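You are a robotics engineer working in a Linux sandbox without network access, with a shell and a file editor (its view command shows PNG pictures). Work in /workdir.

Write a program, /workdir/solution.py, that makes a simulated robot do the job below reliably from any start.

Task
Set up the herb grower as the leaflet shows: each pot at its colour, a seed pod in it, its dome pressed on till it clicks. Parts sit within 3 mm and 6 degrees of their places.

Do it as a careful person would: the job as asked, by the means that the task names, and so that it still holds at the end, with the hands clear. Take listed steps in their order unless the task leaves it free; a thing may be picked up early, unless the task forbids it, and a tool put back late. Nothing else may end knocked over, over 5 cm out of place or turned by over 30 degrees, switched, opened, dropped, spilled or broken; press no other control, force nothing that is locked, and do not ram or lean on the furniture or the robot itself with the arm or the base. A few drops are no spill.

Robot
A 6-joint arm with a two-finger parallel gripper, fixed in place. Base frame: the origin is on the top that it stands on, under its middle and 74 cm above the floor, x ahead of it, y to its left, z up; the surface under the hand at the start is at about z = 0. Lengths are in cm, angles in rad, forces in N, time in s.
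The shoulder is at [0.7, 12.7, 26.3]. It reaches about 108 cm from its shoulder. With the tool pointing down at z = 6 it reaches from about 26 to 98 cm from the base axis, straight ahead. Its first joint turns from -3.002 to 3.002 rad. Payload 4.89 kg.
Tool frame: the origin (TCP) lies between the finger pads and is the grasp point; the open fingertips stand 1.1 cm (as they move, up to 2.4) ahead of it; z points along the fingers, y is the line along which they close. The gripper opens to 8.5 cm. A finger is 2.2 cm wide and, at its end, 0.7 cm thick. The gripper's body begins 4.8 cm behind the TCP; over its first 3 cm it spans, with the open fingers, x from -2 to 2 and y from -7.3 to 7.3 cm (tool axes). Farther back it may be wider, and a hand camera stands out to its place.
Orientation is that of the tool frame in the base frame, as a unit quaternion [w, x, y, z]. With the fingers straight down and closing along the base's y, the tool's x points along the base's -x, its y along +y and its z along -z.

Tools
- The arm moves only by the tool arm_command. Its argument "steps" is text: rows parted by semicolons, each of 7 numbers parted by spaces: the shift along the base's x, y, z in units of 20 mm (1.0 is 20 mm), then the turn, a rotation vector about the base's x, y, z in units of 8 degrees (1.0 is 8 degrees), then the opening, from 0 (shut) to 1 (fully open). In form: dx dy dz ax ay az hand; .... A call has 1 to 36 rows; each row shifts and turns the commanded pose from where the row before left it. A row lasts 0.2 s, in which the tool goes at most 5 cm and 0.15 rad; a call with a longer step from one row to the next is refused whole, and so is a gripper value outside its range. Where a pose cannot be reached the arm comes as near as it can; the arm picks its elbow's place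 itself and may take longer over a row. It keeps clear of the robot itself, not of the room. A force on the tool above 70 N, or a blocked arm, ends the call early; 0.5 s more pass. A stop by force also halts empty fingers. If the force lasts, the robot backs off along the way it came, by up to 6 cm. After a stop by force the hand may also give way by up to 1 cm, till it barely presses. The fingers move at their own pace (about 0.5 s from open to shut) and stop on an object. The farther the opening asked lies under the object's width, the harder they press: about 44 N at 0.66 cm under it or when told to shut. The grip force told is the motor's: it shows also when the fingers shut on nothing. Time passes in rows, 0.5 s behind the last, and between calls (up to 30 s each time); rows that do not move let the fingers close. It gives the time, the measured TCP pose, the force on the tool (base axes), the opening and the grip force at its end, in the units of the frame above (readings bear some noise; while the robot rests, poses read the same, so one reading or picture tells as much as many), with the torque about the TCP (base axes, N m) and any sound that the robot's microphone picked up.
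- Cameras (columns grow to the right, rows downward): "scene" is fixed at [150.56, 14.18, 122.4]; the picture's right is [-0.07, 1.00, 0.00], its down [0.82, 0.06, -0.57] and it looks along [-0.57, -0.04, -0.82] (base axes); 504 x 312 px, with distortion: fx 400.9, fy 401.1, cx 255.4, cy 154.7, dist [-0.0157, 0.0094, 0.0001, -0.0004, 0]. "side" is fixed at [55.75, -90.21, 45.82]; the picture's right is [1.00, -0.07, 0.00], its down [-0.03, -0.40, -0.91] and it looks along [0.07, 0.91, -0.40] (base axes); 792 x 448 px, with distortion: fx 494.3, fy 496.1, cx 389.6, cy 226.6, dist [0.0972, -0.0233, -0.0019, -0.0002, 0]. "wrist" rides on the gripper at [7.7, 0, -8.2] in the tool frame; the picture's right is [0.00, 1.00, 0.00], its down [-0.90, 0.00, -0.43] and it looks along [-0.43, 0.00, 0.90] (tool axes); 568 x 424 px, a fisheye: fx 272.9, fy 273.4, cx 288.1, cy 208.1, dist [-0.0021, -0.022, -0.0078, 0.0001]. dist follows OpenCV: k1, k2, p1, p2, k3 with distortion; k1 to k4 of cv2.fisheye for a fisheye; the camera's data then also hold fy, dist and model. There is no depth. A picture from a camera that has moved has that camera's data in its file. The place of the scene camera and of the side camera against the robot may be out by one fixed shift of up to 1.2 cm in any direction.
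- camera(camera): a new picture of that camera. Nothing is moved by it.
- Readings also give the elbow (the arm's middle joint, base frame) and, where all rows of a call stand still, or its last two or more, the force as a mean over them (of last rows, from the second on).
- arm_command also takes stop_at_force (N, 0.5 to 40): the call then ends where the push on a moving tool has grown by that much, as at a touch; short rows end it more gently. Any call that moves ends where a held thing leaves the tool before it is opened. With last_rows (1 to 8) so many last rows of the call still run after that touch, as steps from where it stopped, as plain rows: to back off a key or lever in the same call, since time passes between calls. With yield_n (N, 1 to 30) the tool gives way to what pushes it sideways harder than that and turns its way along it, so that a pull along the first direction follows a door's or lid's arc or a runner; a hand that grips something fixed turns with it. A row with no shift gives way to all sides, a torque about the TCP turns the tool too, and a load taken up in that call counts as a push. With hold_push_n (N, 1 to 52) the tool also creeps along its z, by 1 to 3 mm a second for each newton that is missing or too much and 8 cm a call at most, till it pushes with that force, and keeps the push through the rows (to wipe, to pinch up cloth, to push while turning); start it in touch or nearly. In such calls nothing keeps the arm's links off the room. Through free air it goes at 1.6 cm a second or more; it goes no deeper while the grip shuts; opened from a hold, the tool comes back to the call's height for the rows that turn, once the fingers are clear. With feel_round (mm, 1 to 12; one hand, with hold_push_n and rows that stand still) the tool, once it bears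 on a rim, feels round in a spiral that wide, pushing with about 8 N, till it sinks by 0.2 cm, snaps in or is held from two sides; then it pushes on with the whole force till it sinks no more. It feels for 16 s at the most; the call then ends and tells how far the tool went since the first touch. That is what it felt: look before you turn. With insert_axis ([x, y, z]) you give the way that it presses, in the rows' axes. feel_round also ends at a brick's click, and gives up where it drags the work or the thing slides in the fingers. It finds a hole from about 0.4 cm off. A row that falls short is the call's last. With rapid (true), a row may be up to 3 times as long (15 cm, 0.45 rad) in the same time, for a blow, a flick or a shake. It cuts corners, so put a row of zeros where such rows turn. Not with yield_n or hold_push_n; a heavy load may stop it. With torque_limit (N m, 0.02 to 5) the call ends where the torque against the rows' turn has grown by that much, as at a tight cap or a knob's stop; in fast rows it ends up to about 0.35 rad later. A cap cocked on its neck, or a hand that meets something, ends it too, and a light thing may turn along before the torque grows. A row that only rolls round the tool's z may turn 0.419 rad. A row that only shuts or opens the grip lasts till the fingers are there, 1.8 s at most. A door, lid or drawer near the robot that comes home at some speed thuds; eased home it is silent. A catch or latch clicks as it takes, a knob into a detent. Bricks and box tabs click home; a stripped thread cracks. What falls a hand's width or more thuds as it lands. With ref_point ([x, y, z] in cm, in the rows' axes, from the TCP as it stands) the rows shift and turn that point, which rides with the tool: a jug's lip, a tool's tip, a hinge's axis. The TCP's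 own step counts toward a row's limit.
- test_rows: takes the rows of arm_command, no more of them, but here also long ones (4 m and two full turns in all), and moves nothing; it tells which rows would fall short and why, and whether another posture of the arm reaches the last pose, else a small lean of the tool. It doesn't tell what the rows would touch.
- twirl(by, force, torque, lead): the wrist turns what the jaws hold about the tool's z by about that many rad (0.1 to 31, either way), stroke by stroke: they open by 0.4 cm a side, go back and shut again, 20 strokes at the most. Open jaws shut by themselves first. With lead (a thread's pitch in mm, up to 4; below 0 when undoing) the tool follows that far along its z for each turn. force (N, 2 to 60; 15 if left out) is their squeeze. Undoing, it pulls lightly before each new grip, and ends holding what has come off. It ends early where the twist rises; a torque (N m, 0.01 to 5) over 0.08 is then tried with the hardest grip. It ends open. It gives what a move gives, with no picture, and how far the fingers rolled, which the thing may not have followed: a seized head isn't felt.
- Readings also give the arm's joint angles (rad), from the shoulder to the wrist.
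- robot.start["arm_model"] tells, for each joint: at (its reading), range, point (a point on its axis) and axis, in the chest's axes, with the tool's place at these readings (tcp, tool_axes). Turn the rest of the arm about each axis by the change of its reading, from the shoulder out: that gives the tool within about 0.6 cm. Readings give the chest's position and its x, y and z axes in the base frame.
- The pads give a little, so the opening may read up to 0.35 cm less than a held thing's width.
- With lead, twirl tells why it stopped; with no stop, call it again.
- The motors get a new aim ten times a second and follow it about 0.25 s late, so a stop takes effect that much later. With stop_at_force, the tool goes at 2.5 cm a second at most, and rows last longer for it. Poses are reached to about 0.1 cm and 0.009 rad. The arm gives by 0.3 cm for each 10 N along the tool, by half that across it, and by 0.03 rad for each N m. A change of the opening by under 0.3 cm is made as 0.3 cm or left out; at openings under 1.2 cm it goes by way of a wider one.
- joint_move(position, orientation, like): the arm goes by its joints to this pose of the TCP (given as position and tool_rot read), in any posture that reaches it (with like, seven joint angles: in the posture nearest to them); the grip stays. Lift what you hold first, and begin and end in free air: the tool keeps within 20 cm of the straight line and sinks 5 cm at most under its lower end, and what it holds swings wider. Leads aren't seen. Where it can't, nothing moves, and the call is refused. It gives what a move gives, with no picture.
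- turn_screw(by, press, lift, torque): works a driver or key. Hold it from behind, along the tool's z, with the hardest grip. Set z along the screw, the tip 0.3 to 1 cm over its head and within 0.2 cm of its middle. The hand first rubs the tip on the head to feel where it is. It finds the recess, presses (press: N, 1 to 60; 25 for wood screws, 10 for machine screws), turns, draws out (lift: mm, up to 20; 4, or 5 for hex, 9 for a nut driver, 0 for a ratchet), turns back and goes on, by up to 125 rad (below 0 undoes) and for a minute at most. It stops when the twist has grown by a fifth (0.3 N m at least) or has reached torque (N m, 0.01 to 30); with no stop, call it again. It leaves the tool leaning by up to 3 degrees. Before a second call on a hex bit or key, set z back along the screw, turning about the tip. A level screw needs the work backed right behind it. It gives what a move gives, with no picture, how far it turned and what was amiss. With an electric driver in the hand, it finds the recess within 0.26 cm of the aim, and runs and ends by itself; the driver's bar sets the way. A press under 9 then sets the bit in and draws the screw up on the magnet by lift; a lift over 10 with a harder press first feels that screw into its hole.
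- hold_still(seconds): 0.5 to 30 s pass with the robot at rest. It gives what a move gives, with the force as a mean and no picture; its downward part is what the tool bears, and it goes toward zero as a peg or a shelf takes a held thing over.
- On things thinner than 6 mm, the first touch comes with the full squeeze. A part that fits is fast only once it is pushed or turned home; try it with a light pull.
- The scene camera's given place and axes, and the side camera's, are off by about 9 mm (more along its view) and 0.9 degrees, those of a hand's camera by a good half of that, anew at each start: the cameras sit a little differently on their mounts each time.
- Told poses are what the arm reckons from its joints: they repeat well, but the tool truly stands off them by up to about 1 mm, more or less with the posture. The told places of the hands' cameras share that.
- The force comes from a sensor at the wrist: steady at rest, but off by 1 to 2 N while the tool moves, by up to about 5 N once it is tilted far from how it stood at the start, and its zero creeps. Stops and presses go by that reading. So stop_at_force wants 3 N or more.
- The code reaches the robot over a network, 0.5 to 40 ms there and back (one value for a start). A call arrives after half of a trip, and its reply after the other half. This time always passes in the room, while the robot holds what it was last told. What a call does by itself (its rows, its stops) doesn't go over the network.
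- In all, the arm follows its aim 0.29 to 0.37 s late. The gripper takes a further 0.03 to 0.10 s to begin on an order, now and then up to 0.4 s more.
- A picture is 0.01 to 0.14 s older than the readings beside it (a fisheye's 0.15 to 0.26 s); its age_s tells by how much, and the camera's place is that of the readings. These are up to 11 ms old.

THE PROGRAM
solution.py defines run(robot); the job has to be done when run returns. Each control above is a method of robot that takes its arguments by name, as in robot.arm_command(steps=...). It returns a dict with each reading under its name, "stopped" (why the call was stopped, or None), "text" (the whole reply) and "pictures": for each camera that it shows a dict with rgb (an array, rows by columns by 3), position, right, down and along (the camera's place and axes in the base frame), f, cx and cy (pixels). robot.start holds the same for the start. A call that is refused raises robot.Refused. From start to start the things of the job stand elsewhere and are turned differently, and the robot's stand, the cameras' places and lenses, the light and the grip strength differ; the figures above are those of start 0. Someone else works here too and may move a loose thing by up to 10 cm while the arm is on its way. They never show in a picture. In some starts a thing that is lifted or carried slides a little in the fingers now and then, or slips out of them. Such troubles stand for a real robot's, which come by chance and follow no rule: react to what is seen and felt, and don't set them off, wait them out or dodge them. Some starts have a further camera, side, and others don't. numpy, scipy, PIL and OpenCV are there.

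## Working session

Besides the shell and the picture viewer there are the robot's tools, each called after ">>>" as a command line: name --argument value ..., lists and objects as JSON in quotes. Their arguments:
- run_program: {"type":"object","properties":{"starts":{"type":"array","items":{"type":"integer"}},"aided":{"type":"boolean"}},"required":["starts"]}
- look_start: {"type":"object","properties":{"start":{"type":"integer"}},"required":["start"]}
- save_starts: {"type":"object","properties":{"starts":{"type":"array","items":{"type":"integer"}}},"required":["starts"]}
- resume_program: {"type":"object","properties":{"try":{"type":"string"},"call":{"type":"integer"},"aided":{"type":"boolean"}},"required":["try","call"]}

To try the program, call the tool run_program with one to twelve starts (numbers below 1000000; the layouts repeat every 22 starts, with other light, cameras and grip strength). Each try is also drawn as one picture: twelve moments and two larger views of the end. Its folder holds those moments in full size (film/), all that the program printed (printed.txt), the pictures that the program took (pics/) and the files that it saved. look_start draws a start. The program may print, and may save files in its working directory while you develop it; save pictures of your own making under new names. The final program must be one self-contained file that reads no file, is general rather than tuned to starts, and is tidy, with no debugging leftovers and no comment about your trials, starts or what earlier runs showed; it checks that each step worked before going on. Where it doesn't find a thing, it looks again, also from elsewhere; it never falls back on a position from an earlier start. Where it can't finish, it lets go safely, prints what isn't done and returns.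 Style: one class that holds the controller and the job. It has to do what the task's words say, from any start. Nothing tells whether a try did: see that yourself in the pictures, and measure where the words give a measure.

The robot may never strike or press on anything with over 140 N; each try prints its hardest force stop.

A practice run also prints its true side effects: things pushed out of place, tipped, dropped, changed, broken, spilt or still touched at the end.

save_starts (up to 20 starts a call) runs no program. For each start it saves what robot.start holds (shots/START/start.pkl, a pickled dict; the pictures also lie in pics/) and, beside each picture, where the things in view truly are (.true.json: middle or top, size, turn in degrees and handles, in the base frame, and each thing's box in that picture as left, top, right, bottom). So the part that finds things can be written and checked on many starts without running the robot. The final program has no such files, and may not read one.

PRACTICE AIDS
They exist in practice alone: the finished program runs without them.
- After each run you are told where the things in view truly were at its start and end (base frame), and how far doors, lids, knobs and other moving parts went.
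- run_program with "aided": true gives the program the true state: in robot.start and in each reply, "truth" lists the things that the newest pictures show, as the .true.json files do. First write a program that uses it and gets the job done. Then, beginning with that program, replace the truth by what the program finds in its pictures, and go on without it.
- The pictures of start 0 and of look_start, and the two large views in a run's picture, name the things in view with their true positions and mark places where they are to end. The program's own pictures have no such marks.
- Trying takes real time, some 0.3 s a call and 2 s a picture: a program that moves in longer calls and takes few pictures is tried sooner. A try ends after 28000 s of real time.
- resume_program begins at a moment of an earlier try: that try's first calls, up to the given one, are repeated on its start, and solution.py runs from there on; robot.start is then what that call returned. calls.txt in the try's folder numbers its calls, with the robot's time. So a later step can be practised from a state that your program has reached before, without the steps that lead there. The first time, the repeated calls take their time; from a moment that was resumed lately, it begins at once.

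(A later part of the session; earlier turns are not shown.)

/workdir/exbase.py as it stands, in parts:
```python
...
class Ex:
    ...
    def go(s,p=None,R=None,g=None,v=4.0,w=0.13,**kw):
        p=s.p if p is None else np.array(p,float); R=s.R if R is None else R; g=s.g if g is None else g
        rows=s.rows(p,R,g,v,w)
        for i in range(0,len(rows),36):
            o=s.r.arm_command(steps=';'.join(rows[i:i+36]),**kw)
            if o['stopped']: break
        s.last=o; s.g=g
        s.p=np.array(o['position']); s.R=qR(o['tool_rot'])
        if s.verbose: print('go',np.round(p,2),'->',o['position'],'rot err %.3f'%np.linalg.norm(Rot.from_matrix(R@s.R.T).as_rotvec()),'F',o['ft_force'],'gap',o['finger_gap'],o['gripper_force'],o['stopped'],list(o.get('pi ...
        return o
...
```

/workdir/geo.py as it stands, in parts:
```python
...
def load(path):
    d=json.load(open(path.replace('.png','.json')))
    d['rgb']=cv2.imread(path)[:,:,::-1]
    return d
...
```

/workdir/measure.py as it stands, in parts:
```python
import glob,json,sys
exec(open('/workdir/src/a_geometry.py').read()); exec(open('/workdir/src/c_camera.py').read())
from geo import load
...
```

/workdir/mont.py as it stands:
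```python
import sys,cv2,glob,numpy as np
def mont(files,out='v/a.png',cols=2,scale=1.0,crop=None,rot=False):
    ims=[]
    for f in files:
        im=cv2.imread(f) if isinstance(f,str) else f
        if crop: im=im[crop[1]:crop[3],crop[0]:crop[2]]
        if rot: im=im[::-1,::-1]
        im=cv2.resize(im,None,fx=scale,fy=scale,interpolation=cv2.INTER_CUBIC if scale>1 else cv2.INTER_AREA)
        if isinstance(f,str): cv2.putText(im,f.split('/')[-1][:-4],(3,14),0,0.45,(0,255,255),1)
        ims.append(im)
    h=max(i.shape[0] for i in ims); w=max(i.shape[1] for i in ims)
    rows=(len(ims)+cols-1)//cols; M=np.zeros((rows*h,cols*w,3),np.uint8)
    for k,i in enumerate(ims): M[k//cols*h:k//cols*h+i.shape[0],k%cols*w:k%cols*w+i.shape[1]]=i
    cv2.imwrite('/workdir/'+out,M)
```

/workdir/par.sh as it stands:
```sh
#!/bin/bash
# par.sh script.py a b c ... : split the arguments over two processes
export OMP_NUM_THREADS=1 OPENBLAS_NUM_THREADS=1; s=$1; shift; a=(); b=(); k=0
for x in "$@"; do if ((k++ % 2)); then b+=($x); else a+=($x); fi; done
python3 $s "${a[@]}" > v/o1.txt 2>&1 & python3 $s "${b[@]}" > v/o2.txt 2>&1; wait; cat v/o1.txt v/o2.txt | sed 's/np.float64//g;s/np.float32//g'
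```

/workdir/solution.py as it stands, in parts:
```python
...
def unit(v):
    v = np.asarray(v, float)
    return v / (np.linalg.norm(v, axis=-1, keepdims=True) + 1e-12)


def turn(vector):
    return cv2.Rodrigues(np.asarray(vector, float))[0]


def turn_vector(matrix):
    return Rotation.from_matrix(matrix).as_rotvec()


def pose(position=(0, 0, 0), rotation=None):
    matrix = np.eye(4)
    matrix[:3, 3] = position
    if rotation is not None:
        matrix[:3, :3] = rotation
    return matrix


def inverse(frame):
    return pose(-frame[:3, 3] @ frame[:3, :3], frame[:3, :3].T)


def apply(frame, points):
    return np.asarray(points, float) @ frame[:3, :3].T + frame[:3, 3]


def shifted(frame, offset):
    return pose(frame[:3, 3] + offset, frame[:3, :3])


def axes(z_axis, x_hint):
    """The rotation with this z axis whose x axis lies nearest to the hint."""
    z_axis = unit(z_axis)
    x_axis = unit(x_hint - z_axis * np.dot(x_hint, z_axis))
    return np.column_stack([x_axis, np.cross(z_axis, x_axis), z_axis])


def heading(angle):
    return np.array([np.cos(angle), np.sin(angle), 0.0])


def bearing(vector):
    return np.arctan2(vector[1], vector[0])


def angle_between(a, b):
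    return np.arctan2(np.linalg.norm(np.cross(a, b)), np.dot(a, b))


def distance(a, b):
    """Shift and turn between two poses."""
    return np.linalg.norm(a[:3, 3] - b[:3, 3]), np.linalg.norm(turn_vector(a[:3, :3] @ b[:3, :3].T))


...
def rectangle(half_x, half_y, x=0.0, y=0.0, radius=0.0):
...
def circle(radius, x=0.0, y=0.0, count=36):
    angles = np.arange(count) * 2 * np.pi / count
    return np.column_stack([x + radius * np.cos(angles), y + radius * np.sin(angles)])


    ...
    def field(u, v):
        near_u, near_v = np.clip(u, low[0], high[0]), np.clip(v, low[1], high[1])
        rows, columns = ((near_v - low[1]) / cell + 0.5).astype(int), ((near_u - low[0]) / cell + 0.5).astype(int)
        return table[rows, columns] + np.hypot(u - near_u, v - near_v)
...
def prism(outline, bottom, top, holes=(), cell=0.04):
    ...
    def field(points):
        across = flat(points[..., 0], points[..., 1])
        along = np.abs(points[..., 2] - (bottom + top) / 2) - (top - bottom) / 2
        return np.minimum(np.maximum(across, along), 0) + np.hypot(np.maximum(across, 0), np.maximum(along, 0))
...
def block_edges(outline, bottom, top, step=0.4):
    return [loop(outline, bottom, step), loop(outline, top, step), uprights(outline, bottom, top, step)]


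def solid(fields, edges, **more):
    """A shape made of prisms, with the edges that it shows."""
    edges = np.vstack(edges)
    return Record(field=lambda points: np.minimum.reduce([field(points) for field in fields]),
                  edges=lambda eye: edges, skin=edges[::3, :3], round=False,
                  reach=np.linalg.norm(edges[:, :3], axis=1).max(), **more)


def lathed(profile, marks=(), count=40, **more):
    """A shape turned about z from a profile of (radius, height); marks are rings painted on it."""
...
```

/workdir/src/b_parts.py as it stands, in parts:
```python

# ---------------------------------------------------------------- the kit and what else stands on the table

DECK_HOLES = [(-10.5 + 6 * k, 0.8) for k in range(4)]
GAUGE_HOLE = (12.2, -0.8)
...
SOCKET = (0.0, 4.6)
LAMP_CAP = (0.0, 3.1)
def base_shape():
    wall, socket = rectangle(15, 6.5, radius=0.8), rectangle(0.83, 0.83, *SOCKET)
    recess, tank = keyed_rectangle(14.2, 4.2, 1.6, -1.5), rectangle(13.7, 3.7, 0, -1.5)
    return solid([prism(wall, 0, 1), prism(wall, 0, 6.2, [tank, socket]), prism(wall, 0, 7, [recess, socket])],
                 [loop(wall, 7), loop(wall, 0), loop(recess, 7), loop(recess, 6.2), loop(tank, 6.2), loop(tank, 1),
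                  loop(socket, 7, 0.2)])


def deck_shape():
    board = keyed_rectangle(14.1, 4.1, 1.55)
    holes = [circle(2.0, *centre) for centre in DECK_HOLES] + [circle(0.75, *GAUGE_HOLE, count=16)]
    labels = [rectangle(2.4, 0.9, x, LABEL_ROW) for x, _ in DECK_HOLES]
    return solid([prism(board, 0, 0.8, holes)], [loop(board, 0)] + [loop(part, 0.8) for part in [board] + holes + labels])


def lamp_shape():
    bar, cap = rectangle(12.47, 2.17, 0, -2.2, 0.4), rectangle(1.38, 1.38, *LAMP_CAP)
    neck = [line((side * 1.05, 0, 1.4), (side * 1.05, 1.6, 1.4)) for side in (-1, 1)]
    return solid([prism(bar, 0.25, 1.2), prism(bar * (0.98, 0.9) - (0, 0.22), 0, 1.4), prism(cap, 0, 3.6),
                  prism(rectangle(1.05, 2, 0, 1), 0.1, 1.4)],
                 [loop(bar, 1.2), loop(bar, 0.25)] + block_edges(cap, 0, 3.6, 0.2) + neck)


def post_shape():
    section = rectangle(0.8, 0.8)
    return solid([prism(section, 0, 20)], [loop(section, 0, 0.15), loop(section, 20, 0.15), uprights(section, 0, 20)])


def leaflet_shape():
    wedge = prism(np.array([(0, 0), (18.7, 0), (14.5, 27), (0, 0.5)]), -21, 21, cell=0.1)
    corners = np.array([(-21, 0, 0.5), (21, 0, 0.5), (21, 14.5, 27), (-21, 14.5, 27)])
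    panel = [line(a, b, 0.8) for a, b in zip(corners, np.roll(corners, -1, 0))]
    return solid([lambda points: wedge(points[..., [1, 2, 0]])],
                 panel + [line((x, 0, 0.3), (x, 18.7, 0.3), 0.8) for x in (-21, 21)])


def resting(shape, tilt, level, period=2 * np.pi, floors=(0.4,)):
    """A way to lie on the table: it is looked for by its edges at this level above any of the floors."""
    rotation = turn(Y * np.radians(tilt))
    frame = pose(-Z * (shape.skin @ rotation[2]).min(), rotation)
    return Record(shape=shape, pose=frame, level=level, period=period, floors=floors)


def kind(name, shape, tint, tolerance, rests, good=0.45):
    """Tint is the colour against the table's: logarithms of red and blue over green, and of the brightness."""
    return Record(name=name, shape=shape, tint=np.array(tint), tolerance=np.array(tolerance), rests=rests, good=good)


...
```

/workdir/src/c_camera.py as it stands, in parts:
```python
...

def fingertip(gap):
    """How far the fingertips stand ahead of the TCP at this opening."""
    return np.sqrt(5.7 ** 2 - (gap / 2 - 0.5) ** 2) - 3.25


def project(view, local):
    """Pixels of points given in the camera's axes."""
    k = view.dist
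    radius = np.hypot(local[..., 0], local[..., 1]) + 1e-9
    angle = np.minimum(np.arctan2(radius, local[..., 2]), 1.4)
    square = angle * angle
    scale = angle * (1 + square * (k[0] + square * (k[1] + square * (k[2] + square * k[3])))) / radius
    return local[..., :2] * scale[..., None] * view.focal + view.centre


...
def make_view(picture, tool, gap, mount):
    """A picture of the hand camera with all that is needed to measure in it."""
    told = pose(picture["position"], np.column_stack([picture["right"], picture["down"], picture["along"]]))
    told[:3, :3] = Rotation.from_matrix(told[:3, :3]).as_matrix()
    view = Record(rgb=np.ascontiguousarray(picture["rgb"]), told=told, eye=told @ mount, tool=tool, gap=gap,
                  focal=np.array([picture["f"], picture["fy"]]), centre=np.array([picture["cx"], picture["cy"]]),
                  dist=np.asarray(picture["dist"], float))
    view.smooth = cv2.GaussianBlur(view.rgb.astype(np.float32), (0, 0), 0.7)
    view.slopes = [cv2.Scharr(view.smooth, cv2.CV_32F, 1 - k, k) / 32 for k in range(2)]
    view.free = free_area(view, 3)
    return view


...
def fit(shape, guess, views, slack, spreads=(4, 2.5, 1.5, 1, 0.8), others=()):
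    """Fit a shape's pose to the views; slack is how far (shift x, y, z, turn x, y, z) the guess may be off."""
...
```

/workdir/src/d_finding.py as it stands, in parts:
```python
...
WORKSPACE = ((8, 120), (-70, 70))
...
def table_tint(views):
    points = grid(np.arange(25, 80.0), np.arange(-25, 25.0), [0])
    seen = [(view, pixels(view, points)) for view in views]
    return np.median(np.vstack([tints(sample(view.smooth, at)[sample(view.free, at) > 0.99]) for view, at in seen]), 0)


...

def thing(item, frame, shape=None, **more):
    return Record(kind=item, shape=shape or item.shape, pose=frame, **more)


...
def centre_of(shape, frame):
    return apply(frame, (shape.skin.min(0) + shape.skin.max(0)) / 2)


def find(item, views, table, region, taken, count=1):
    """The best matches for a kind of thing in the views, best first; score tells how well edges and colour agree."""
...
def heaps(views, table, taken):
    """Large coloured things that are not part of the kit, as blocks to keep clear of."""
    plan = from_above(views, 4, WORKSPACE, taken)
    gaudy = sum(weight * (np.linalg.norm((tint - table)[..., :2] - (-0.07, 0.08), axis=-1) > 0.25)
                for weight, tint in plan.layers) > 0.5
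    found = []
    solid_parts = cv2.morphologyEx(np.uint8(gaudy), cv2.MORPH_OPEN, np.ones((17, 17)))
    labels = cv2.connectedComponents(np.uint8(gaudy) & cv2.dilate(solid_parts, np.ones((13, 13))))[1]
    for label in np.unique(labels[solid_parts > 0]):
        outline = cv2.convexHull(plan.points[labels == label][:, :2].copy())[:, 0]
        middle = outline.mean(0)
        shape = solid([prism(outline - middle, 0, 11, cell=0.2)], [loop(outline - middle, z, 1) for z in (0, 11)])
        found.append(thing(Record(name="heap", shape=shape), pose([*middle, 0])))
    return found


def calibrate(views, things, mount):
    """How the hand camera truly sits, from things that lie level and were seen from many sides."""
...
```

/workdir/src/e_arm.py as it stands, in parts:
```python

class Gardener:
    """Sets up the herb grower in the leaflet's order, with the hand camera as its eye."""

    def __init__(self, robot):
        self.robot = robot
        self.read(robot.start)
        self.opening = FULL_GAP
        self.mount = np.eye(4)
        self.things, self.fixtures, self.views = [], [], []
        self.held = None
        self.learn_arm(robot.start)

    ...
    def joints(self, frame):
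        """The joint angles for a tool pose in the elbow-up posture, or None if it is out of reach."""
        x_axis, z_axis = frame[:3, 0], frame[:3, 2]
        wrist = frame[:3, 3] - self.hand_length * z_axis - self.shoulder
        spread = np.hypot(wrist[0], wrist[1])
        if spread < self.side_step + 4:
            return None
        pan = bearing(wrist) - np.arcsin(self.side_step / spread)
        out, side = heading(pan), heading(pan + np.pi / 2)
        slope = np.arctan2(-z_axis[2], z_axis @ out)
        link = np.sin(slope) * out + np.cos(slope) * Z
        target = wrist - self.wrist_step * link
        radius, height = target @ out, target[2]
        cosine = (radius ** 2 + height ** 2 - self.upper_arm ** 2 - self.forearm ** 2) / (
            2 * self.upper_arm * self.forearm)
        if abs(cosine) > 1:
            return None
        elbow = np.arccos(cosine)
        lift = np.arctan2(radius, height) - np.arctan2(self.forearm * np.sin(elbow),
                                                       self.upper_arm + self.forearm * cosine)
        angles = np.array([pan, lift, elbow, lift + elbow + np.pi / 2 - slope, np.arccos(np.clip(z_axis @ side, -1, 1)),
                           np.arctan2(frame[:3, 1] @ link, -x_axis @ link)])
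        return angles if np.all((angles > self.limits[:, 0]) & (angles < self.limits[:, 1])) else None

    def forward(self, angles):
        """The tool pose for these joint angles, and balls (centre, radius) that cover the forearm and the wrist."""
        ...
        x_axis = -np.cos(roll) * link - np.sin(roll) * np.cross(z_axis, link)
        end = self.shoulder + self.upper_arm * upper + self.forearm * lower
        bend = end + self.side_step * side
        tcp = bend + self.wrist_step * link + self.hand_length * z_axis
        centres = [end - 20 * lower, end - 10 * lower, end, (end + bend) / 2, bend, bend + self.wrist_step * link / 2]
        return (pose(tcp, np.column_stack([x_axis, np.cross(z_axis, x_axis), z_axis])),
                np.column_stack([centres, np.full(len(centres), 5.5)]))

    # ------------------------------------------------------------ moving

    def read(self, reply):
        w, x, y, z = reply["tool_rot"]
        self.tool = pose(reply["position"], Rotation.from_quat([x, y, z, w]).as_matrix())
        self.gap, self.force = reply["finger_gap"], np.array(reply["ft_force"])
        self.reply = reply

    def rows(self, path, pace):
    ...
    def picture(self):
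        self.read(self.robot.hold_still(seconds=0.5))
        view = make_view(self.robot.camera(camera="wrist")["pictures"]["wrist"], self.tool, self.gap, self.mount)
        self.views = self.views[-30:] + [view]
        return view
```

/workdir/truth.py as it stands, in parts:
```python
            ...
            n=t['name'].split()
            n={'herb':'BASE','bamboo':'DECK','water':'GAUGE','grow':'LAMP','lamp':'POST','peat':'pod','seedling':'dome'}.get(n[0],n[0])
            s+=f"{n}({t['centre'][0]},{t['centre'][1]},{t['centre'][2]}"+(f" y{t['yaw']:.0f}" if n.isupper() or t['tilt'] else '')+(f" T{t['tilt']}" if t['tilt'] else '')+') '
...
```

```bash
cd /workdir && python3 - <<'E'
s=open('src/c_camera.py').read()
a=s.index('def fingertip'); b=s.index('def project')
s=s[:a]+s[b:]
open('src/c_camera.py','w').write(s)
s=open('src/b_parts.py').read()
a=s.index('def kind(')
s=s[:a]+'''def grip(height, lean, width, slack, squeeze, bite=0.0, corner=0.0, at=(0, 0), turned=0.0, drop=0.0, cost=0.0):
    """A way to hold a thing, from its top and leaning by so many degrees about the line of closing. The point at this
    height lies bite behind the fingertips, and corner tells how far towards the pads' lower corner."""
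    lean = np.radians(lean)
    rotation = turn(Z * turned) @ turn(Y * lean) @ np.diag([-1.0, 1, -1])
    pad = (-1.1 * corner * np.sign(lean), 0, fingertip(width) - bite)
    rise = 0 if bite else 1.1 * (1 - corner) * abs(np.sin(lean))
    return Record(pose=pose((*at, height + rise) - rotation @ pad, rotation), width=width, opening=min(width + slack, FULL_GAP),
                  shut=width - squeeze, drop=drop, cost=cost, lean=lean)


def spins(count):
    return [pose(rotation=turn(Z * 2 * np.pi * k / count)) for k in range(count)]


def kind(name, shape, tint, tolerance, rests, grips=(), twins=spins(1), rolls=(0,)):
    """Tint is the colour against the table's: logarithms of red and blue over green, and of the brightness.
    Twins are the turns that leave the thing looking the same; the closing fingers may roll it by any of rolls."""
    return Record(name=name, shape=shape, tint=np.array(tint), tolerance=np.array(tolerance), rests=rests, grips=grips,
                  twins=twins, rolls=rolls)


def both_ways(*leans):
    return sorted({side * lean for lean in leans for side in (-1, 1)})


def pot_kind(colour, tint):
    shape = lathed([(0, 0), (1.517, 0), (1.965, 3.58), (2.45, 3.58), (2.45, 3.86), (2.03, 3.86), (2.03, 5.2), (0, 5.2)],
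                   marks=[(1.78, 5.2)])
    grips = [grip(4.0, lean, 4.06, 2.0, 0.35, corner=min(1, abs(lean) / 35)) for lean in both_ways(0, 15, 30, 40, 50)]
    return kind(colour + " pot", shape, tint, (0.2, 0.25, 0.9),
                [resting(shape, 0, 4.8, 0), resting(shape, 75.4, 2.2), resting(shape, 180, 5.2, 0)], grips, spins(24))


def pod_kind():
    shape = lathed([(0, 0), (1.165, 0), (1.66, 5.4), (0, 5.4)], marks=[(0.37, 5.4)])
    grips = [grip(3.9, lean, 3.25, 2.0, 0.35, corner=min(1, abs(lean) / 35), drop=1.3) for lean in both_ways(0, 15, 30)]
    grips += [grip(3.0, lean, 3.25, 2.0, 0.35, corner=0.1, drop=2.2, cost=0.5) for lean in both_ways(45, 55)]
    return kind("pod", shape, (0.1, -0.04, -0.5), (0.04, 0.08, 0.4),
                [resting(shape, 0, 5.4, 0), resting(shape, 84.8, 1.5), resting(shape, 180, 5.4, 0)], grips, spins(24))


def dome_kind():
    shape = lathed([(0, 0), (2.43, 0), (2.43, 0.2), (2.3, 0.3), (2.22, 2.25), (2.14, 2.77), (1.2, 3.16), (0, 3.4)])
    grips = [grip(0.9, lean, 4.52, 1.8, 0.35, corner=min(1, abs(lean) / 35)) for lean in both_ways(0, 15, 30)]
    return kind("dome", shape, (-0.19, 0.16, 0.32), (0.035, 0.06, 0.17), [resting(shape, 0, 1.2, 0)], grips, spins(24))


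def gauge_kind():
    head = [(0.7, 4.95), (1.1, 4.95), (1.1, 5.47), (0.7, 5.47), (0.7, 9.2), (0, 9.2)]
    shape = lathed([(0, 0), (0.7, 0)] + head, count=24)
    in_cup = lathed([(0, 0), (1.27, 0), (1.27, 1.9), (0.7, 1.9)] + head, count=24)
    grips = [grip(6.6, lean, 1.4, 2.6, 0.35, corner=min(0.7, abs(lean) / 50)) for lean in both_ways(0, 15, 30, 40, 50)]
    return kind("gauge", shape, (-0.11, 0.15, 0.2), (0.1, 0.1, 0.3),
                [resting(in_cup, 0, 5.3, 0, (0.8,)), resting(shape, 85.4, 1.0)], grips, spins(24))


def kit():
    base, deck, lamp, post, leaflet = base_shape(), deck_shape(), lamp_shape(), post_shape(), leaflet_shape()
    spacers = (1.6, 0.3)
    webs = [grip(-0.3, lean, 2.66, 2.6, 0.8, at=(x, 0.8), turned=side * np.pi / 2, cost=abs(x + 1.5) / 3 + abs(lean) / 10)
            for x in (-1.5, 4.5, -7.5) for side in (-1, 1) for lean in both_ways(0, 12, 24)]
    caps = [grip(2.2, lean, 2.76, 2.0, 0.9, bite=1.3, at=LAMP_CAP, turned=side * np.pi / 2)
            for side in (-1, 1) for lean in both_ways(0, 12, 24, 36, 48)]
    shafts = [grip(height, lean, 1.6, 2.0, 0.9, bite=0.7, cost=abs(height - 14) / 10)
              for height in (11, 14, 17, 18.5) for lean in both_ways(35, 45, 55, 65)]
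    either_end = [end @ spin for end in (pose(), pose(20 * Z, turn(X * np.pi))) for spin in spins(4)]
    kinds = [kind("base", base, (-0.41, 0.11, 0.1), (0.14, 0.1, 0.6), [resting(base, 0, 7, floors=(0,))]),
             kind("deck", deck, (-0.04, -0.1, 0.2), (0.1, 0.1, 0.25), [resting(deck, 0, 0.8, floors=spacers)], webs),
             kind("lamp", lamp, (-0.2, 0.2, 0.5), (0.08, 0.1, 0.2), [resting(lamp, 0, 1.2, floors=spacers)], caps),
             kind("post", post, (-0.12, 0.14, 0.25), (0.08, 0.1, 0.2), [resting(post, 90, 1.4, np.pi, spacers)], shafts,
                  either_end, both_ways(0, 0.15, 0.3)),
             kind("leaflet", leaflet, (-0.15, 0.15, 0.3), (0.1, 0.1, 0.35), [resting(leaflet, 0, 0.4, floors=(0,))]),
             gauge_kind(), pod_kind(), dome_kind(),
             pot_kind("green", (-0.66, -0.39, -0.5)), pot_kind("purple", (0.28, 0.76, -0.3)),
             pot_kind("yellow", (0.04, -0.62, -0.3)), pot_kind("red", (0.7, 0.04, -0.5))]
    return {item.name: item for item in kinds}
'''
s=s.replace('''# ---------------------------------------------------------------- the kit and what else stands on the table
''','''# ---------------------------------------------------------------- the hand

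FULL_GAP = 8.5


def fingertip(gap):
    """How far the fingertips stand ahead of the TCP at this opening."""
    return np.sqrt(5.7 ** 2 - (gap / 2 - 0.5) ** 2) - 3.25


def hand_balls(gap):
    """Balls (centre, radius) that cover the hand and its camera, in the tool's axes."""
    half, tip = gap / 2, fingertip(gap)
    finger = [(x, half + 0.35, tip - back, 0.35) for x in (-0.8, 0, 0.8) for back in (0.3, 1, 1.8, 2.6, 3.4)]
    finger += [(x, half + 0.85, tip - back, 0.5) for x in (-0.35, 0.35) for back in (1.3, 2.2, 3.1)]
    finger += [(x, half + out, tip - back, 1.1) for x in (-0.8, 0.8) for out, back in ((1.2, 4.7), (2.1, 5.6))]
    finger += [(x, y, -6.3, 1.4) for x in (-0.6, 0.6) for y in (1, 2.8, 4.2 + 0.2 * gap)]
    body = [(0, 0, -11, 3.9), (0, 0, -14.5, 3.9), (0, 0, -19, 4.3), (0, 0, -24, 5.5), (-4.3, 0, -9, 1.8)]
    camera = [(8.5, -1.5, -10, 2.6), (8.5, 1.5, -10, 2.6), (5, 0, -12, 2.2)]
    return np.vstack([finger, np.array(finger) * (1, -1, 1, 1), body, camera])


def stand_shape():
    """The plate and the column that the arm is mounted on."""
    plate = rectangle(25, 17, -10, -4)
    return solid([prism(plate, 0, 10.6, cell=0.2), prism(circle(8.5, 6), 0, 34, cell=0.2)], block_edges(plate, 0, 10.6, 2))


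# ---------------------------------------------------------------- the kit and what else stands on the table
''')
open('src/b_parts.py','w').write(s)
s=open('src/e_arm.py').read()
a=s.index('    # ------------------------------------------------------------ moving')
s=s[:a]
s=s.replace('''        self.things, self.fixtures, self.views = [], [], []
        self.held = None
''','''        self.kinds = kit()
        self.stand = thing(Record(name="stand", shape=stand_shape()), pose())
        self.things, self.built, self.views = [], [], []
        self.base = self.table = self.held = None
''')
s=s.replace("\nclass Gardener","\n\n# ---------------------------------------------------------------- the controller and the job\n\nMAT_TOP = 0.8\n\n\nclass Gardener")
s+='''    def clearance(self, frames, balls, but=(), floor=MAT_TOP):
        """How near the hand (these balls) and the arm come to anything at these tool poses; -inf if out of reach."""
        postures = [self.joints(frame) for frame in frames]
        if any(angles is None for angles in postures):
            return -np.inf
        hand = np.vstack([np.column_stack([apply(frame, balls[:, :3]), balls[:, 3]]) for frame in frames])
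        whole = np.vstack([hand] + [self.forward(angles)[1] for angles in postures])
        least = min(5.0, np.min(whole[:, 2] - whole[:, 3]) - floor)
        for other in [self.stand] + [other for other in self.things if not among(other, but)]:
            near = hand if other is self.stand else whole
            near = near[np.linalg.norm(near[:, :3] - other.pose[:3, 3], axis=1) - near[:, 3] < other.shape.reach + 5]
            if len(near):
                gaps = other.shape.field(apply(inverse(other.pose), near[:, :3])) - near[:, 3]
                least = min(least, gaps.min() - other.margin)
        return least

    def strain(self, frame):
        """How awkward a tool pose is for the arm."""
        angles = self.joints(frame)
        return (angle_between(frame[:3, 2], -Z) + 0.08 * angles[5] ** 2 + 4 * max(0, 0.6 - angles[2])
                + 3 * max(0, angles[2] - 2.55) + 2 * max(0, abs(angles[4] - np.pi / 2) - 0.8))

    def carried(self):
        """Balls that cover the hand and what it holds."""
        balls = hand_balls(max(self.gap, self.opening))
        if self.held:
            skin = apply(self.held.in_hand, self.held.shape.skin)
            balls = np.vstack([balls, np.column_stack([skin, np.full(len(skin), 0.1)])])
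        return balls

    # ------------------------------------------------------------ moving

    def read(self, reply):
        w, x, y, z = reply["tool_rot"]
        self.tool = pose(reply["position"], Rotation.from_quat([x, y, z, w]).as_matrix())
        self.gap, self.force = reply["finger_gap"], np.array(reply["ft_force"])
        self.reply = reply

    def rows(self, path, pace):
        """Rows that lead from where the tool stands through these poses; pace is the longest step on each leg."""
        rows, last = [], self.tool
        for frame, step in zip(path, np.broadcast_to(pace, len(path))):
            shift, spin = frame[:3, 3] - last[:3, 3], turn_vector(frame[:3, :3] @ last[:3, :3].T)
            count = int(max(np.linalg.norm(shift) / step, np.linalg.norm(spin) / (0.035 * step)) + 0.999) or 1
            numbers = [*(shift / 2 / count), *(np.degrees(spin) / 8 / count), self.opening / FULL_GAP]
            rows += [" ".join(f"{number:.5f}" for number in numbers)] * count
            last = frame
        return rows

    def follow(self, path, pace=4.0, **options):
        """Pass through these poses. Returns why the move was stopped, or None."""
        rows = self.rows(path, pace)
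        for first in range(0, len(rows), 36):
            self.read(self.robot.arm_command(steps=";".join(rows[first:first + 36]), **options))
            if self.reply["stopped"]:
                return self.reply["stopped"]
        return None

    def settle(self, goal):
        """Go straight to a pose nearby, and correct what the arm lags behind."""
        for _ in range(4):
            shift, spin = distance(self.tool, goal)
            if (shift < 0.03 and spin < 0.004) or self.follow([goal], 1.5):
                return

    def set_fingers(self, opening):
        self.opening = float(np.clip(opening, 0, FULL_GAP))
        self.follow([self.tool] * 2)

    def sweep(self, start, end):
        """Tool poses on the way from one pose to another when all joints turn evenly."""
        first, last = self.joints(start), self.joints(end)
        if first is None or last is None:
            return [end]
        fine = [self.forward(first + part * (last - first))[0] for part in np.linspace(0, 1, 7)]
        length = max(np.max(np.array(distance(a, b)) / (3.9, 0.135)) for a, b in zip(fine, fine[1:]))
        parts = np.linspace(0, 1, int(6 * length) + 2)[1:-1]
        return [self.forward(first + part * (last - first))[0] for part in parts] + [end]

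    def raised(self, frame, balls, height):
        """This pose, lifted till nothing of the hand is lower than height, and drawn in where that is out of reach."""
        lowest = np.min(apply(frame, balls[:, :3])[:, 2] - balls[:, 3])
        lifted = shifted(frame, Z * max(0, height - lowest))
        inwards = unit((self.shoulder - frame[:3, 3]) * (1, 1, 0))
        for step in (0, 2, 4, 6, 9, 12, 16, -3, -6, -10):
            if self.joints(shifted(lifted, step * inwards)) is not None:
                return shifted(lifted, step * inwards)
        return lifted

    def route(self, goal):
        """The lowest way up, across and down to the goal that keeps clear of everything, or None."""
        balls, but = self.carried(), [self.held]
        ends = [self.clearance([end], balls, but) for end in (self.tool, goal)]
        if ends[1] == -np.inf:
            return None
        shift, spin = distance(self.tool, goal)
        if shift < 5 and spin < 0.3 and self.clearance(self.sweep(self.tool, goal), balls, but) > min(*ends, 2) - 0.3:
            return [goal]
        ways = []
        for height in range(12, 42, 3):
            top, over = self.raised(self.tool, balls, height), self.raised(goal, balls, height)
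            legs = [self.sweep(self.tool, top), self.sweep(top, over), self.sweep(over, goal)]
            needs = (min(ends[0], 2) - 0.3, 2, min(ends[1], 2) - 0.3)
            lack = max(need - self.clearance(leg, balls, but) for leg, need in zip(legs, needs))
            ways.append((lack, [frame for leg in legs for frame in leg]))
            if lack <= 0:
                break
        lack, way = min(ways, key=lambda entry: entry[0])
        return way if lack < 1.2 else None

    def travel(self, goal):
        """Go to a pose through free air, and tell whether the tool got there."""
        way = self.route(goal)
        return way is not None and not self.follow(way) and distance(self.tool, goal)[0] < 1

'''
open('src/e_arm.py','w').write(s)
s=open('src/d_finding.py').read()
s=s.replace('''def thing(item, frame, shape=None, **more):
    return Record(kind=item, shape=shape or item.shape, pose=frame, **more)
''','''def thing(item, frame, shape=None, margin=0.0, **more):
    return Record(kind=item, shape=shape or item.shape, pose=frame, margin=margin, **more)


def among(item, items):
    return any(item is other for other in items)
''').replace("pose([*middle, 0])))","pose([*middle, 0]), margin=0.5))")
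open('src/d_finding.py','w').write(s)
E
cat > src/f_seeing.py <<'E'
    # ------------------------------------------------------------ looking

    def camera_pose(self, target, direction, pitch, reach):
        """The tool pose that shows the target from this far, looking along direction and pitch away from plumb."""
        along = np.sin(pitch) * heading(direction) - np.cos(pitch) * Z
        eye = pose(target - reach * along, axes(along, heading(direction + np.pi / 2)))
        return eye @ inverse(self.camera_in_tool @ self.mount)

    def picture(self):
        self.read(self.robot.hold_still(seconds=0.5))
        return make_view(self.robot.camera(camera="wrist")["pictures"]["wrist"], self.tool, self.gap, self.mount)

    def survey(self):
        """Pictures of the whole table, from high above everything on it."""
        self.opening = FULL_GAP
        self.follow([self.raised(self.tool, self.carried(), 35)])
        views = []
        for radius, azimuth, pitch in ((28, 30, 0.2), (28, -15, 0.2), (28, -60, 0.2), (48, -52, 0.25), (48, -24, 0.25),
                                       (48, 4, 0.25), (48, 32, 0.25), (72, 30, 0.45), (72, 8, 0.45), (72, -14, 0.45)):
            eye = self.shoulder * (1, 1, 0) + radius * heading(np.radians(azimuth)) + 44 * Z
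            self.follow(self.sweep(self.tool, self.camera_pose(eye, np.radians(azimuth), pitch, 0)))
            views.append(self.picture())
        return views

    def look_at(self, point, turns, pitch, reach, count=1):
        """Pictures of a point from the first of these directions (from the radial one) that the arm can take."""
        views = []
        for spin in turns:
            for lean in (pitch, pitch + 0.25, pitch + 0.5):
                goal = self.camera_pose(point, bearing(point - self.shoulder) + spin, lean, reach)
                if len(views) < count and self.clearance([goal], self.carried(), [self.held]) > 2 and self.travel(goal):
                    views.append(self.picture())
                    break
        return views

    def add(self, name, views, count=1, region=WORKSPACE):
        """Find so many more things of a kind in the views, and add them to what is known."""
        matches = find(self.kinds[name], views, self.table, region, self.things, count)
        found = [match for match in matches[:count] if match.score > 0.33]
        self.things += found
        return found

    def take_stock(self):
        """Find everything on the table, and learn on the way how the hand camera truly sits."""
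        views = self.survey()
        self.table = table_tint(views)
        self.base, = self.add("base", views)
        self.add("deck", views)
        self.add("leaflet", views)[0].margin = 1.0
        middle = apply(self.base.pose, 7 * Z)
        views += self.look_at(middle, (1.7, 1.3, 2.1), 0.55, 32) + self.look_at(middle, (0, 0.4, -0.4), 0.15, 30)
        views += self.look_at(middle, (-1.7, -1.3, -2.1), 0.55, 32)
        self.mount = calibrate(views, self.things[:2], self.mount)
        self.things = self.things[:2]
        self.add("leaflet", views)[0].margin = 1.0
        self.things += heaps(views, self.table, self.things)
        for name in ("lamp", "post", "gauge", "green pot", "purple pot", "yellow pot", "red pot"):
            self.add(name, views)
        for name in ("pod", "dome"):
            self.add(name, views, 4)
        self.built = [self.base]
        self.views = views

    def refit(self, part, views, slack, spreads=(4, 2.5, 1.5, 1, 0.8)):
        return fit(part.shape, part.pose, views, slack, spreads, [other for other in self.things if other is not part])

    def track(self, part, views):
        """Measure a loose part again where it was last seen, and tell whether it is still there."""
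        lean = 0.05 if part.shape.round else 0.02
        match = self.refit(part, views, (0.4, 0.4, 0.2, lean, lean, 0.05))
        if match.score > 0.3:
            part.pose = match.pose
        return match.score > 0.3

    def track_base(self, view):
        """Measure the base again, with all that is built on it, and tell whether it is still there."""
        match = self.refit(self.base, [view], (0.3, 0.3, 0.1, 0.003, 0.003, 0.02), (3.1, 2, 1.3, 0.9))
        if match.score > 0.35:
            change = match.pose @ inverse(self.base.pose)
            for part in self.built:
                part.pose = change @ part.pose
        return match.score > 0.35

    def track_held(self, view):
        """Measure how the held part sits between the fingers."""
        part = self.held
        part.pose = self.tool @ part.in_hand
        spin = np.kron(np.eye(2), self.tool[:3, :3])
        stiffness = spin @ np.diag(1 / np.square([0.3, 0.1, 0.3, 0.02, 0.1, 0.02])) @ spin.T
        match = self.refit(part, [view], stiffness, (6, 2.5, 1.5, 1, 0.8))
        if match.score > 0.25:
            part.pose, part.in_hand = match.pose, inverse(self.tool) @ match.pose
        return match.score > 0.25

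E
cat > src/g_job.py <<'E'
    # ------------------------------------------------------------ taking a part

    def ways_to_take(self, part, hold):
        """Each way to take a part in this grip, with its cost."""
        frame = part.pose
        if part.shape.round and abs(frame[2, 2]) < 0.9:
            frame = pose(frame[:3, 3], axes(frame[:3, 2], Z))
        floor = min(MAT_TOP, apply(frame, part.shape.skin)[:, 2].min() + 0.4)
        ways = []
        for twin in part.kind.twins:
            for roll in part.kind.rolls:
                tool = frame @ twin @ pose(rotation=turn(Z * roll)) @ hold.pose
                if tool[2, 2] > -0.25 or abs(tool[2, 1]) > 0.35:
                    continue
                room = min(self.clearance([tool, shifted(tool, -2 * tool[:3, 2]), shifted(tool, -7 * tool[:3, 2]),
                                           shifted(tool, 3 * Z)], hand_balls(hold.opening), [part], floor),
                           self.clearance([tool], hand_balls(hold.width), [part], floor))
                if room > 0.05:
                    cost = self.strain(tool) + 3 * abs(roll) + 2 * abs(tool[2, 1]) - min(room, 1.2)
                    ways.append(Record(cost=cost, tool=tool, hold=hold))
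        return ways

    def ways_to_put(self, part, hold, in_hand, seat, depth):
        """Each way to bring a part to this seat when it sits so in the hand, with its cost."""
        ways = []
        for twin in part.kind.twins:
            tool = shifted(seat @ twin @ inverse(in_hand), hold.drop * Z)
            if tool[2, 2] > -0.25:
                continue
            room = self.clearance([tool, shifted(tool, 2 * Z), shifted(tool, (depth + 2) * Z)],
                                  hand_balls(hold.width + 0.7)[:, :], [part] + self.built[:2] + [part.support])
            room = min(room, self.clearance([tool], hand_balls(hold.width + 0.7)[np.r_[21:31, 52:70]], [part]))
            if room > 0.05:
                ways.append(Record(cost=self.strain(tool) - min(room, 1.2), twin=twin))
        return ways

    def plan(self, part, seat, depth):
        """The best way to take a part so that it can be brought to its seat."""
        plans = []
        for hold in part.kind.grips:
            takes = self.ways_to_take(part, hold)
            puts = takes and self.ways_to_put(part, hold, inverse(hold.pose), seat, depth)
            for take in takes if puts else ():
                take.cost += hold.cost + min(put.cost for put in puts)
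                plans.append(take)
        return sorted(plans, key=lambda take: take.cost)

    def take(self, part, seat, depth):
        plan = self.plan(part, seat, depth)[0]
        hold = plan.hold
        on_part = inverse(part.pose) @ plan.tool
        self.opening = hold.opening
        if not self.travel(shifted(plan.tool, -7 * plan.tool[:3, 2])):
            return False
        views = []
        for back in (3, 0):
            views.append(self.picture())
            if not self.track(part, views):
                return False
            tool = part.pose @ on_part
            if self.follow([shifted(tool, -back * tool[:3, 2])], 1.5 if back else 0.5, **({} if back else dict(stop_at_force=5))):
                return False
        self.settle(tool)
        self.set_fingers(hold.shut)
        part.shape, part.hold, part.in_hand = part.kind.shape, hold, inverse(hold.pose)
        self.held = part
        self.follow([shifted(self.tool, 3 * Z)], 0.8)
        return abs(self.gap - hold.width) < 0.4 and self.reply["gripper_force"] > 5

    # ------------------------------------------------------------ fitting a part

    def put(self, part, on_support, depth):
        def seat():
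            return part.support.pose @ on_support

        twin = min(self.ways_to_put(part, part.hold, part.in_hand, seat(), depth), key=lambda way: way.cost).twin

        def goal(height):
            return shifted(seat() @ twin @ inverse(part.in_hand), height * Z)

        if not self.travel(goal(depth + 1.5)):
            return False
        for height in (depth + 0.6, depth + 0.3):
            view = self.picture()
            self.track_held(view)
            self.track_base(view)
            self.settle(goal(height))
        drop = part.hold.drop
        stopped = self.follow([goal(depth - 0.4), goal(drop + 0.3), goal(drop - (0 if drop else 1.0))], (0.12, 0.4, 0.1), stop_at_force=6)
        left = self.tool[2, 3] - goal(drop)[2, 3]
        self.note("left", left, stopped)
        if left > depth - drop - 0.3:
            self.follow([self.tool] * 3, hold_push_n=12, feel_round=3, insert_axis=[0, 0, -1])
            self.note("left", self.tool[2, 3] - goal(drop)[2, 3])
        if part.kind.name in ("dome", "post", "lamp", "deck", "gauge"):
            self.follow([shifted(self.tool, -1.5 * Z)], 0.1, stop_at_force=20)
            self.note("left", self.tool[2, 3] - goal(drop)[2, 3])
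        part.pose = seat() @ twin
        self.set_fingers(part.hold.width + 0.7)
        self.held = None
        self.built.append(part)
        self.follow([shifted(self.tool, 5 * Z)], 1.5)
        view = self.picture()
        self.note("seated", self.refit(part, [view], (0.2, 0.2, 0.5, 0.05, 0.05, 0.02)), part.pose)
        return True

    # ------------------------------------------------------------ the job

    def loose(self, name):
        return [part for part in self.things if part.kind.name == name and not among(part, self.built)]

    def fit_part(self, name, support, place, depth):
        part = self.loose(name)[0]
        part.support = support
        if not (self.take(part, support.pose @ pose(place), depth) and self.put(part, pose(place), depth)):
            raise RuntimeError(name)
        return part

    def work(self):
        self.take_stock()
        deck = self.fit_part("deck", self.base, (0, -1.5, 6.2), 0.8)
        self.fit_part("gauge", deck, (*GAUGE_HOLE, 0.8 - 4.95), 4.95)
        pots = [self.fit_part(colour + " pot", deck, (*hole, 0.8 - 3.58), 3.58)
                for colour, hole in zip(("green", "purple", "yellow", "red"), DECK_HOLES)]
        for pot in pots:
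            self.fit_part("pod", pot, (0, 0, 0.2), 5.0)
        for pot in pots:
            self.fit_part("dome", pot, (0, 0, 3.86), 1.7)
        post = self.fit_part("post", self.base, (*SOCKET, 4), 3)
        self.fit_part("lamp", post, (0, -3.1, 17), 3)

    def note(self, *words):
        pass


def run(robot):
    Gardener(robot).work()
E
cat > dev.py <<'E'


# ================================================================ development logging (not part of the final program)
import functools, pickle, time, traceback, os
_log = open('log.txt', 'w')
_state = dict(pic=0, call=0, t=0, truth=[])
def _f(x):
    if isinstance(x, np.ndarray):
        if x.shape == (4, 4):
            return '<%.2f %.2f %.2f tilt%.1f yaw%.1f>' % (*x[:3, 3], np.degrees(angle_between(x[:3, 2], Z)), np.degrees(bearing(x[:3, 0])))
        return '[' + ' '.join('%.2f' % v for v in x.ravel()[:8]) + ']'
    if isinstance(x, (float, np.floating)): return '%.2f' % x
    if isinstance(x, Record):
        d = vars(x)
        if 'kind' in d: return x.kind.name + _f(x.pose)
        if 'rgb' in d: return 'pic%s' % d.get('n')
        if 'score' in d: return 'fit%.2f/%.1f%s' % (x.score, d.get('shown', 0), _f(x.pose))
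        if 'hold' in d and 'tool' in d: return 'plan(c%.2f lean%.0f %s)' % (x.cost, np.degrees(x.hold.lean), _f(x.tool))
        if 'name' in d: return x.name
        return 'R'
    if isinstance(x, (list, tuple)): return '(' + ','.join(_f(v) for v in x[:4]) + (',..%d' % len(x) if len(x) > 4 else '') + ')'
    return str(x)
def _w(*a):
    _log.write('%6.1f c%d ' % (_state['t'], _state['call']) + ' '.join(_f(x) for x in a) + '\n'); _log.flush()
class _Proxy:
    def __init__(self, robot): self.r = robot; self.start = robot.start; self.Refused = robot.Refused
    def __getattr__(self, name):
        def call(**k):
            _state['call'] += 1
            o = getattr(self.r, name)(**k)
            _state['t'] = o.get('time', _state['t'])
            if name == 'camera':
                _state['pic'] += 1; _state['truth'] = o.get('truth') or []
            elif name == 'test_rows': _w('    test', o['text'][:200].replace('\n', '|'))
            elif name != 'hold_still':
                known = ('time', 'position', 'tool_rot', 'ft_force', 'wrist_torque', 'finger_gap', 'gripper_force', 'joint angles', 'elbow', 'chest', 'truth')
                extra = [l for l in o['text'].split('\n') if not l.startswith(known)]
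                _w('    .', k.get('steps', '').count(';') + 1, {a: b for a, b in k.items() if a != 'steps'} or '', np.array(o['position']), 'F', np.array(o['ft_force']), 'gap', o['finger_gap'], o['gripper_force'], '|'.join(extra)[:300])
            return o
        return call
def _truth(part):
    key = {'base': 'herb', 'deck': 'bamboo', 'gauge': 'water', 'lamp': 'grow l', 'post': 'lamp post', 'pod': 'peat', 'dome': 'seedling'}.get(part.kind.name, part.kind.name.split()[0] + ' ')
    c = centre_of(part.kind.shape, part.pose)
    ts = [t for t in _state['truth'] if t['name'].startswith(key)]
    if not ts: return ''
    t = min(ts, key=lambda t: np.linalg.norm(c - t['centre']))
    return 'TRUE%s y%s t%s err%s' % (t['centre'], t['yaw'], t['tilt'], _f(c - t['centre']))
def _wrap(name, before=False):
    inner = getattr(Gardener, name, None)
    if inner is None: return
    def outer(self, *a, **k):
        if before: _w('>>', name, *a)
        r = inner(self, *a, **k)
        extra = _truth(a[0]) if name in ('track',) else _truth(self.held) + ' in_hand' + _f(self.held.in_hand) if name == 'track_held' and self.held else ''
        _w('  ', name, *(() if before else a[:2]), '->', r, extra)
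        return r
    setattr(Gardener, name, outer)
for _n in ('take', 'put', 'fit_part', 'search', 'press', 'check', 'restage', 'insert'): _wrap(_n, True)
for _n in ('add', 'track', 'track_held', 'refit', 'plan', 'travel'): _wrap(_n)
_picture = Gardener.picture
_shots = []
def _pic(self):
    v = _picture(self); v.n = _state['pic']
    _shots.append(dict(n=v.n, told=v.told, tool=v.tool, gap=v.gap, focal=v.focal, centre=v.centre, dist=v.dist, mount=self.mount, truth=_state['truth'], call=_state['call'],
                       things=[(t.kind.name, t.pose) for t in self.things], held=self.held and (self.held.kind.name, self.held.in_hand)))
    pickle.dump(_shots, open('shots.pkl', 'wb'))
    return v
Gardener.picture = _pic
Gardener.note = lambda self, *a: _w('  note', *a)
_run = run
def run(robot):
    try: _run(_Proxy(robot))
    except Exception: _w(traceback.format_exc()); print(traceback.format_exc()[-400:])
E
cat > build.sh <<'E'
#!/bin/bash
# ./build.sh -> development build with logging; ./build.sh final -> the plain program
cd /workdir; cat src/*.py > solution.py; [ "$1" = final ] || cat dev.py >> solution.py; python3 -m py_compile solution.py && wc -l solution.py
E
chmod +x build.sh; ./build.sh
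cat > off.py <<'E'
import glob,json,sys,pickle,time
exec(compile(''.join(open(f).read() for f in sorted(glob.glob('/workdir/src/*.py'))),'/workdir/solution.py','exec'))
from mont import mont
from truth import truth
def gardener(i):
    g=Gardener(Record(start=pickle.load(open(f'/workdir/shots/{i}/start.pkl','rb'))))
    g.things=[thing(g.kinds[n],p,margin=1.0*(n=='leaflet')) for n,p in pickle.load(open(f'/workdir/v/found{i}.pkl','rb')) if n!='heap']
    g.base=g.things[0]; g.built=[g.base]; return g
E
cat > t8.py <<'E'
from off import *
for i in map(int,sys.argv[1:]):
    g=gardener(i); out=f'{i}: '; t0=time.time()
    def step(name,support,place,depth):
        global out
        part=g.loose(name)[0]; part.support=support; seat=support.pose@pose(place); p=g.plan(part,seat,depth)
        out+=f'{name[:4]} '+(f'{len(p)}/{p[0].cost:.1f}/{np.degrees(p[0].hold.lean):.0f}' if p else 'NONE')+'; '
        part.pose=seat; g.built.append(part); return part
    deck=step("deck", g.base, (0, -1.5, 6.2), 0.8); step("gauge", deck, (*GAUGE_HOLE, 0.8 - 4.95), 4.95)
    pots=[step(c+" pot", deck, (*h, 0.8 - 3.58), 3.58) for c,h in zip(("green", "purple", "yellow", "red"), DECK_HOLES)]
    for p in pots: step('pod',p,(0,0,.2),5)
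    for p in pots: step('dome',p,(0,0,3.86),1.7)
    post=step('post',g.base,(*SOCKET,4),3); step('lamp',post,(0,-3.1,17),3)
    print(out,f'{time.time()-t0:.0f}s',flush=True)
E
./par.sh t8.py 0 1 2 3 4 7 8 9 14 17 18 19
```

```text
1187 solution.py
0: deck 22/-1.6/0; gaug 60/-1.8/-15; gree 176/-2.3/0; purp 21/-0.7/50; yell 152/-2.2/0; red  198/-2.4/0; pod 182/-2.4/0; pod 179/-2.4/0; pod 41/-0.8/30; pod 198/-2.4/0; dome 115/-1.6/0; dome 88/-1.2/15; dome 108/-1.4/0; dome 115/-1.4/0; post 12/2.1/55; lamp 8/-1.0/24;  6s
2: deck 30/-1.6/0; gaug 109/-2.4/0; gree 166/-2.4/0; purp 198/-2.3/0; yell 134/-2.2/0; red  196/-2.3/0; pod 133/-2.0/0; pod 168/-2.4/0; pod 184/-2.4/0; pod 200/-2.4/0; dome 107/-1.4/0; dome 92/-1.1/15; dome 113/-1.4/0; dome 114/-1.5/0; post 34/0.3/65; lamp 10/-1.9/0;  7s
4: deck 22/-1.2/0; gaug 57/-1.8/-15; gree 169/-2.4/0; purp 186/-2.3/0; yell 156/-2.3/0; red  189/-2.3/0; pod 172/-2.4/0; pod 193/-2.4/0; pod 151/-2.1/0; pod 201/-2.4/0; dome 115/-1.4/0; dome 114/-1.4/0; dome 107/-1.4/0; dome 90/-1.1/0; post NONE; lamp 8/-1.6/-12;  7s
8: deck 28/-1.3/0; gaug 96/-2.4/0; gree 175/-2.3/0; purp 193/-2.3/0; yell 155/-2.3/0; red  186/-2.3/0; pod 46/-1.1/30; pod 188/-2.4/0; pod 174/-2.4/0; pod 197/-2.4/0; dome 112/-1.4/0; dome 114/-1.4/0; dome 106/-1.4/0; dome 80/-1.1/15; post 36/0.3/65; lamp 10/-1.9/0;  7s
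14: deck 30/-1.5/0; gaug 118/-2.4/0; gree 170/-2.4/0; purp 199/-2.3/0; yell 109/-1.8/15; red  186/-2.3/0; pod 157/-2.4/0; pod 178/-2.4/0; pod 120/-1.8/15; pod 198/-2.4/0; dome 108/-1.3/0; dome 56/-0.9/15; dome 114/-1.3/0; dome 113/-1.6/0; post 36/0.5/65; lamp 12/-1.9/0;  6s
18: deck 24/-1.5/0; gaug 40/-1.3/-30; gree 181/-2.4/0; purp 197/-2.3/0; yell 148/-2.1/0; red  196/-2.3/0; pod 169/-2.4/0; pod 193/-2.4/0; pod 153/-2.2/0; pod 195/-2.4/0; dome 114/-1.5/0; dome 83/-1.1/15; dome 114/-1.4/0; dome 107/-1.5/0; post NONE; lamp 8/-1.0/-24;  6s
1: deck 27/-1.3/0; gaug 132/-2.4/0; gree 177/-2.0/0; purp 191/-2.3/0; yell 155/-1.9/0; red  202/-2.3/0; pod 168/-2.1/0; pod 189/-2.4/0; pod 195/-2.4/0; pod NONE; dome 114/-1.0/15; dome 103/-1.3/0; dome 115/-1.4/0; dome 115/-1.3/0; post 84/0.0/65; lamp 12/-2.1/0;  6s
3: deck 30/-1.4/0; gaug 99/-2.4/0; gree 175/-2.4/0; purp 198/-2.3/0; yell 154/-2.1/0; red  199/-2.4/0; pod 121/-1.8/15; pod 186/-2.4/0; pod 167/-2.4/0; pod 199/-2.4/0; dome 111/-1.5/0; dome 113/-1.5/0; dome 113/-1.4/0; dome 91/-1.1/0; post 27/0.4/65; lamp 10/-2.1/0;  7s
7: deck 22/-1.6/0; gaug 39/-1.3/-30; gree 182/-2.4/0; purp 198/-2.3/0; yell 111/-2.3/0; red  160/-2.3/0; pod 148/-2.3/0; pod 188/-2.4/0; pod 173/-2.4/0; pod 194/-2.4/0; dome 111/-1.4/0; dome 91/-1.1/0; dome 114/-1.4/0; dome 107/-1.4/0; post NONE; lamp 6/-1.0/24;  6s
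9: deck 22/-1.3/0; gaug 51/-1.7/-15; gree 182/-2.4/0; purp 196/-2.3/0; yell 159/-2.3/0; red  195/-2.3/0; pod 49/-1.1/30; pod 167/-2.4/0; pod 187/-2.4/0; pod 199/-2.4/0; dome 114/-1.5/0; dome 90/-1.0/15; dome 110/-1.3/0; dome 114/-1.4/0; post 14/2.0/55; lamp 8/-1.5/-24;  6s
17: deck 22/-1.6/0; gaug 48/-1.7/-15; gree 175/-2.4/0; purp 202/-2.3/0; yell 140/-2.1/0; red  194/-2.3/0; pod 166/-2.4/0; pod 190/-2.4/0; pod 196/-2.4/0; pod NONE; dome 114/-1.5/0; dome 82/-1.0/15; dome 107/-1.4/0; dome 115/-1.4/0; post 6/3.0/65; lamp 6/-1.0/24;  6s
19: deck 22/-1.6/0; gaug 44/-1.4/-30; gree 180/-2.4/0; purp 196/-2.3/0; yell 153/-2.3/0; red  188/-2.4/0; pod 140/-2.4/0; pod 169/-2.4/0; pod 198/-2.4/0; pod NONE; dome 88/-1.0/15; dome 114/-1.5/0; dome 107/-1.4/0; dome 115/-1.5/0; post 4/3.2/65; lamp 6/-0.7/24;  6s
```

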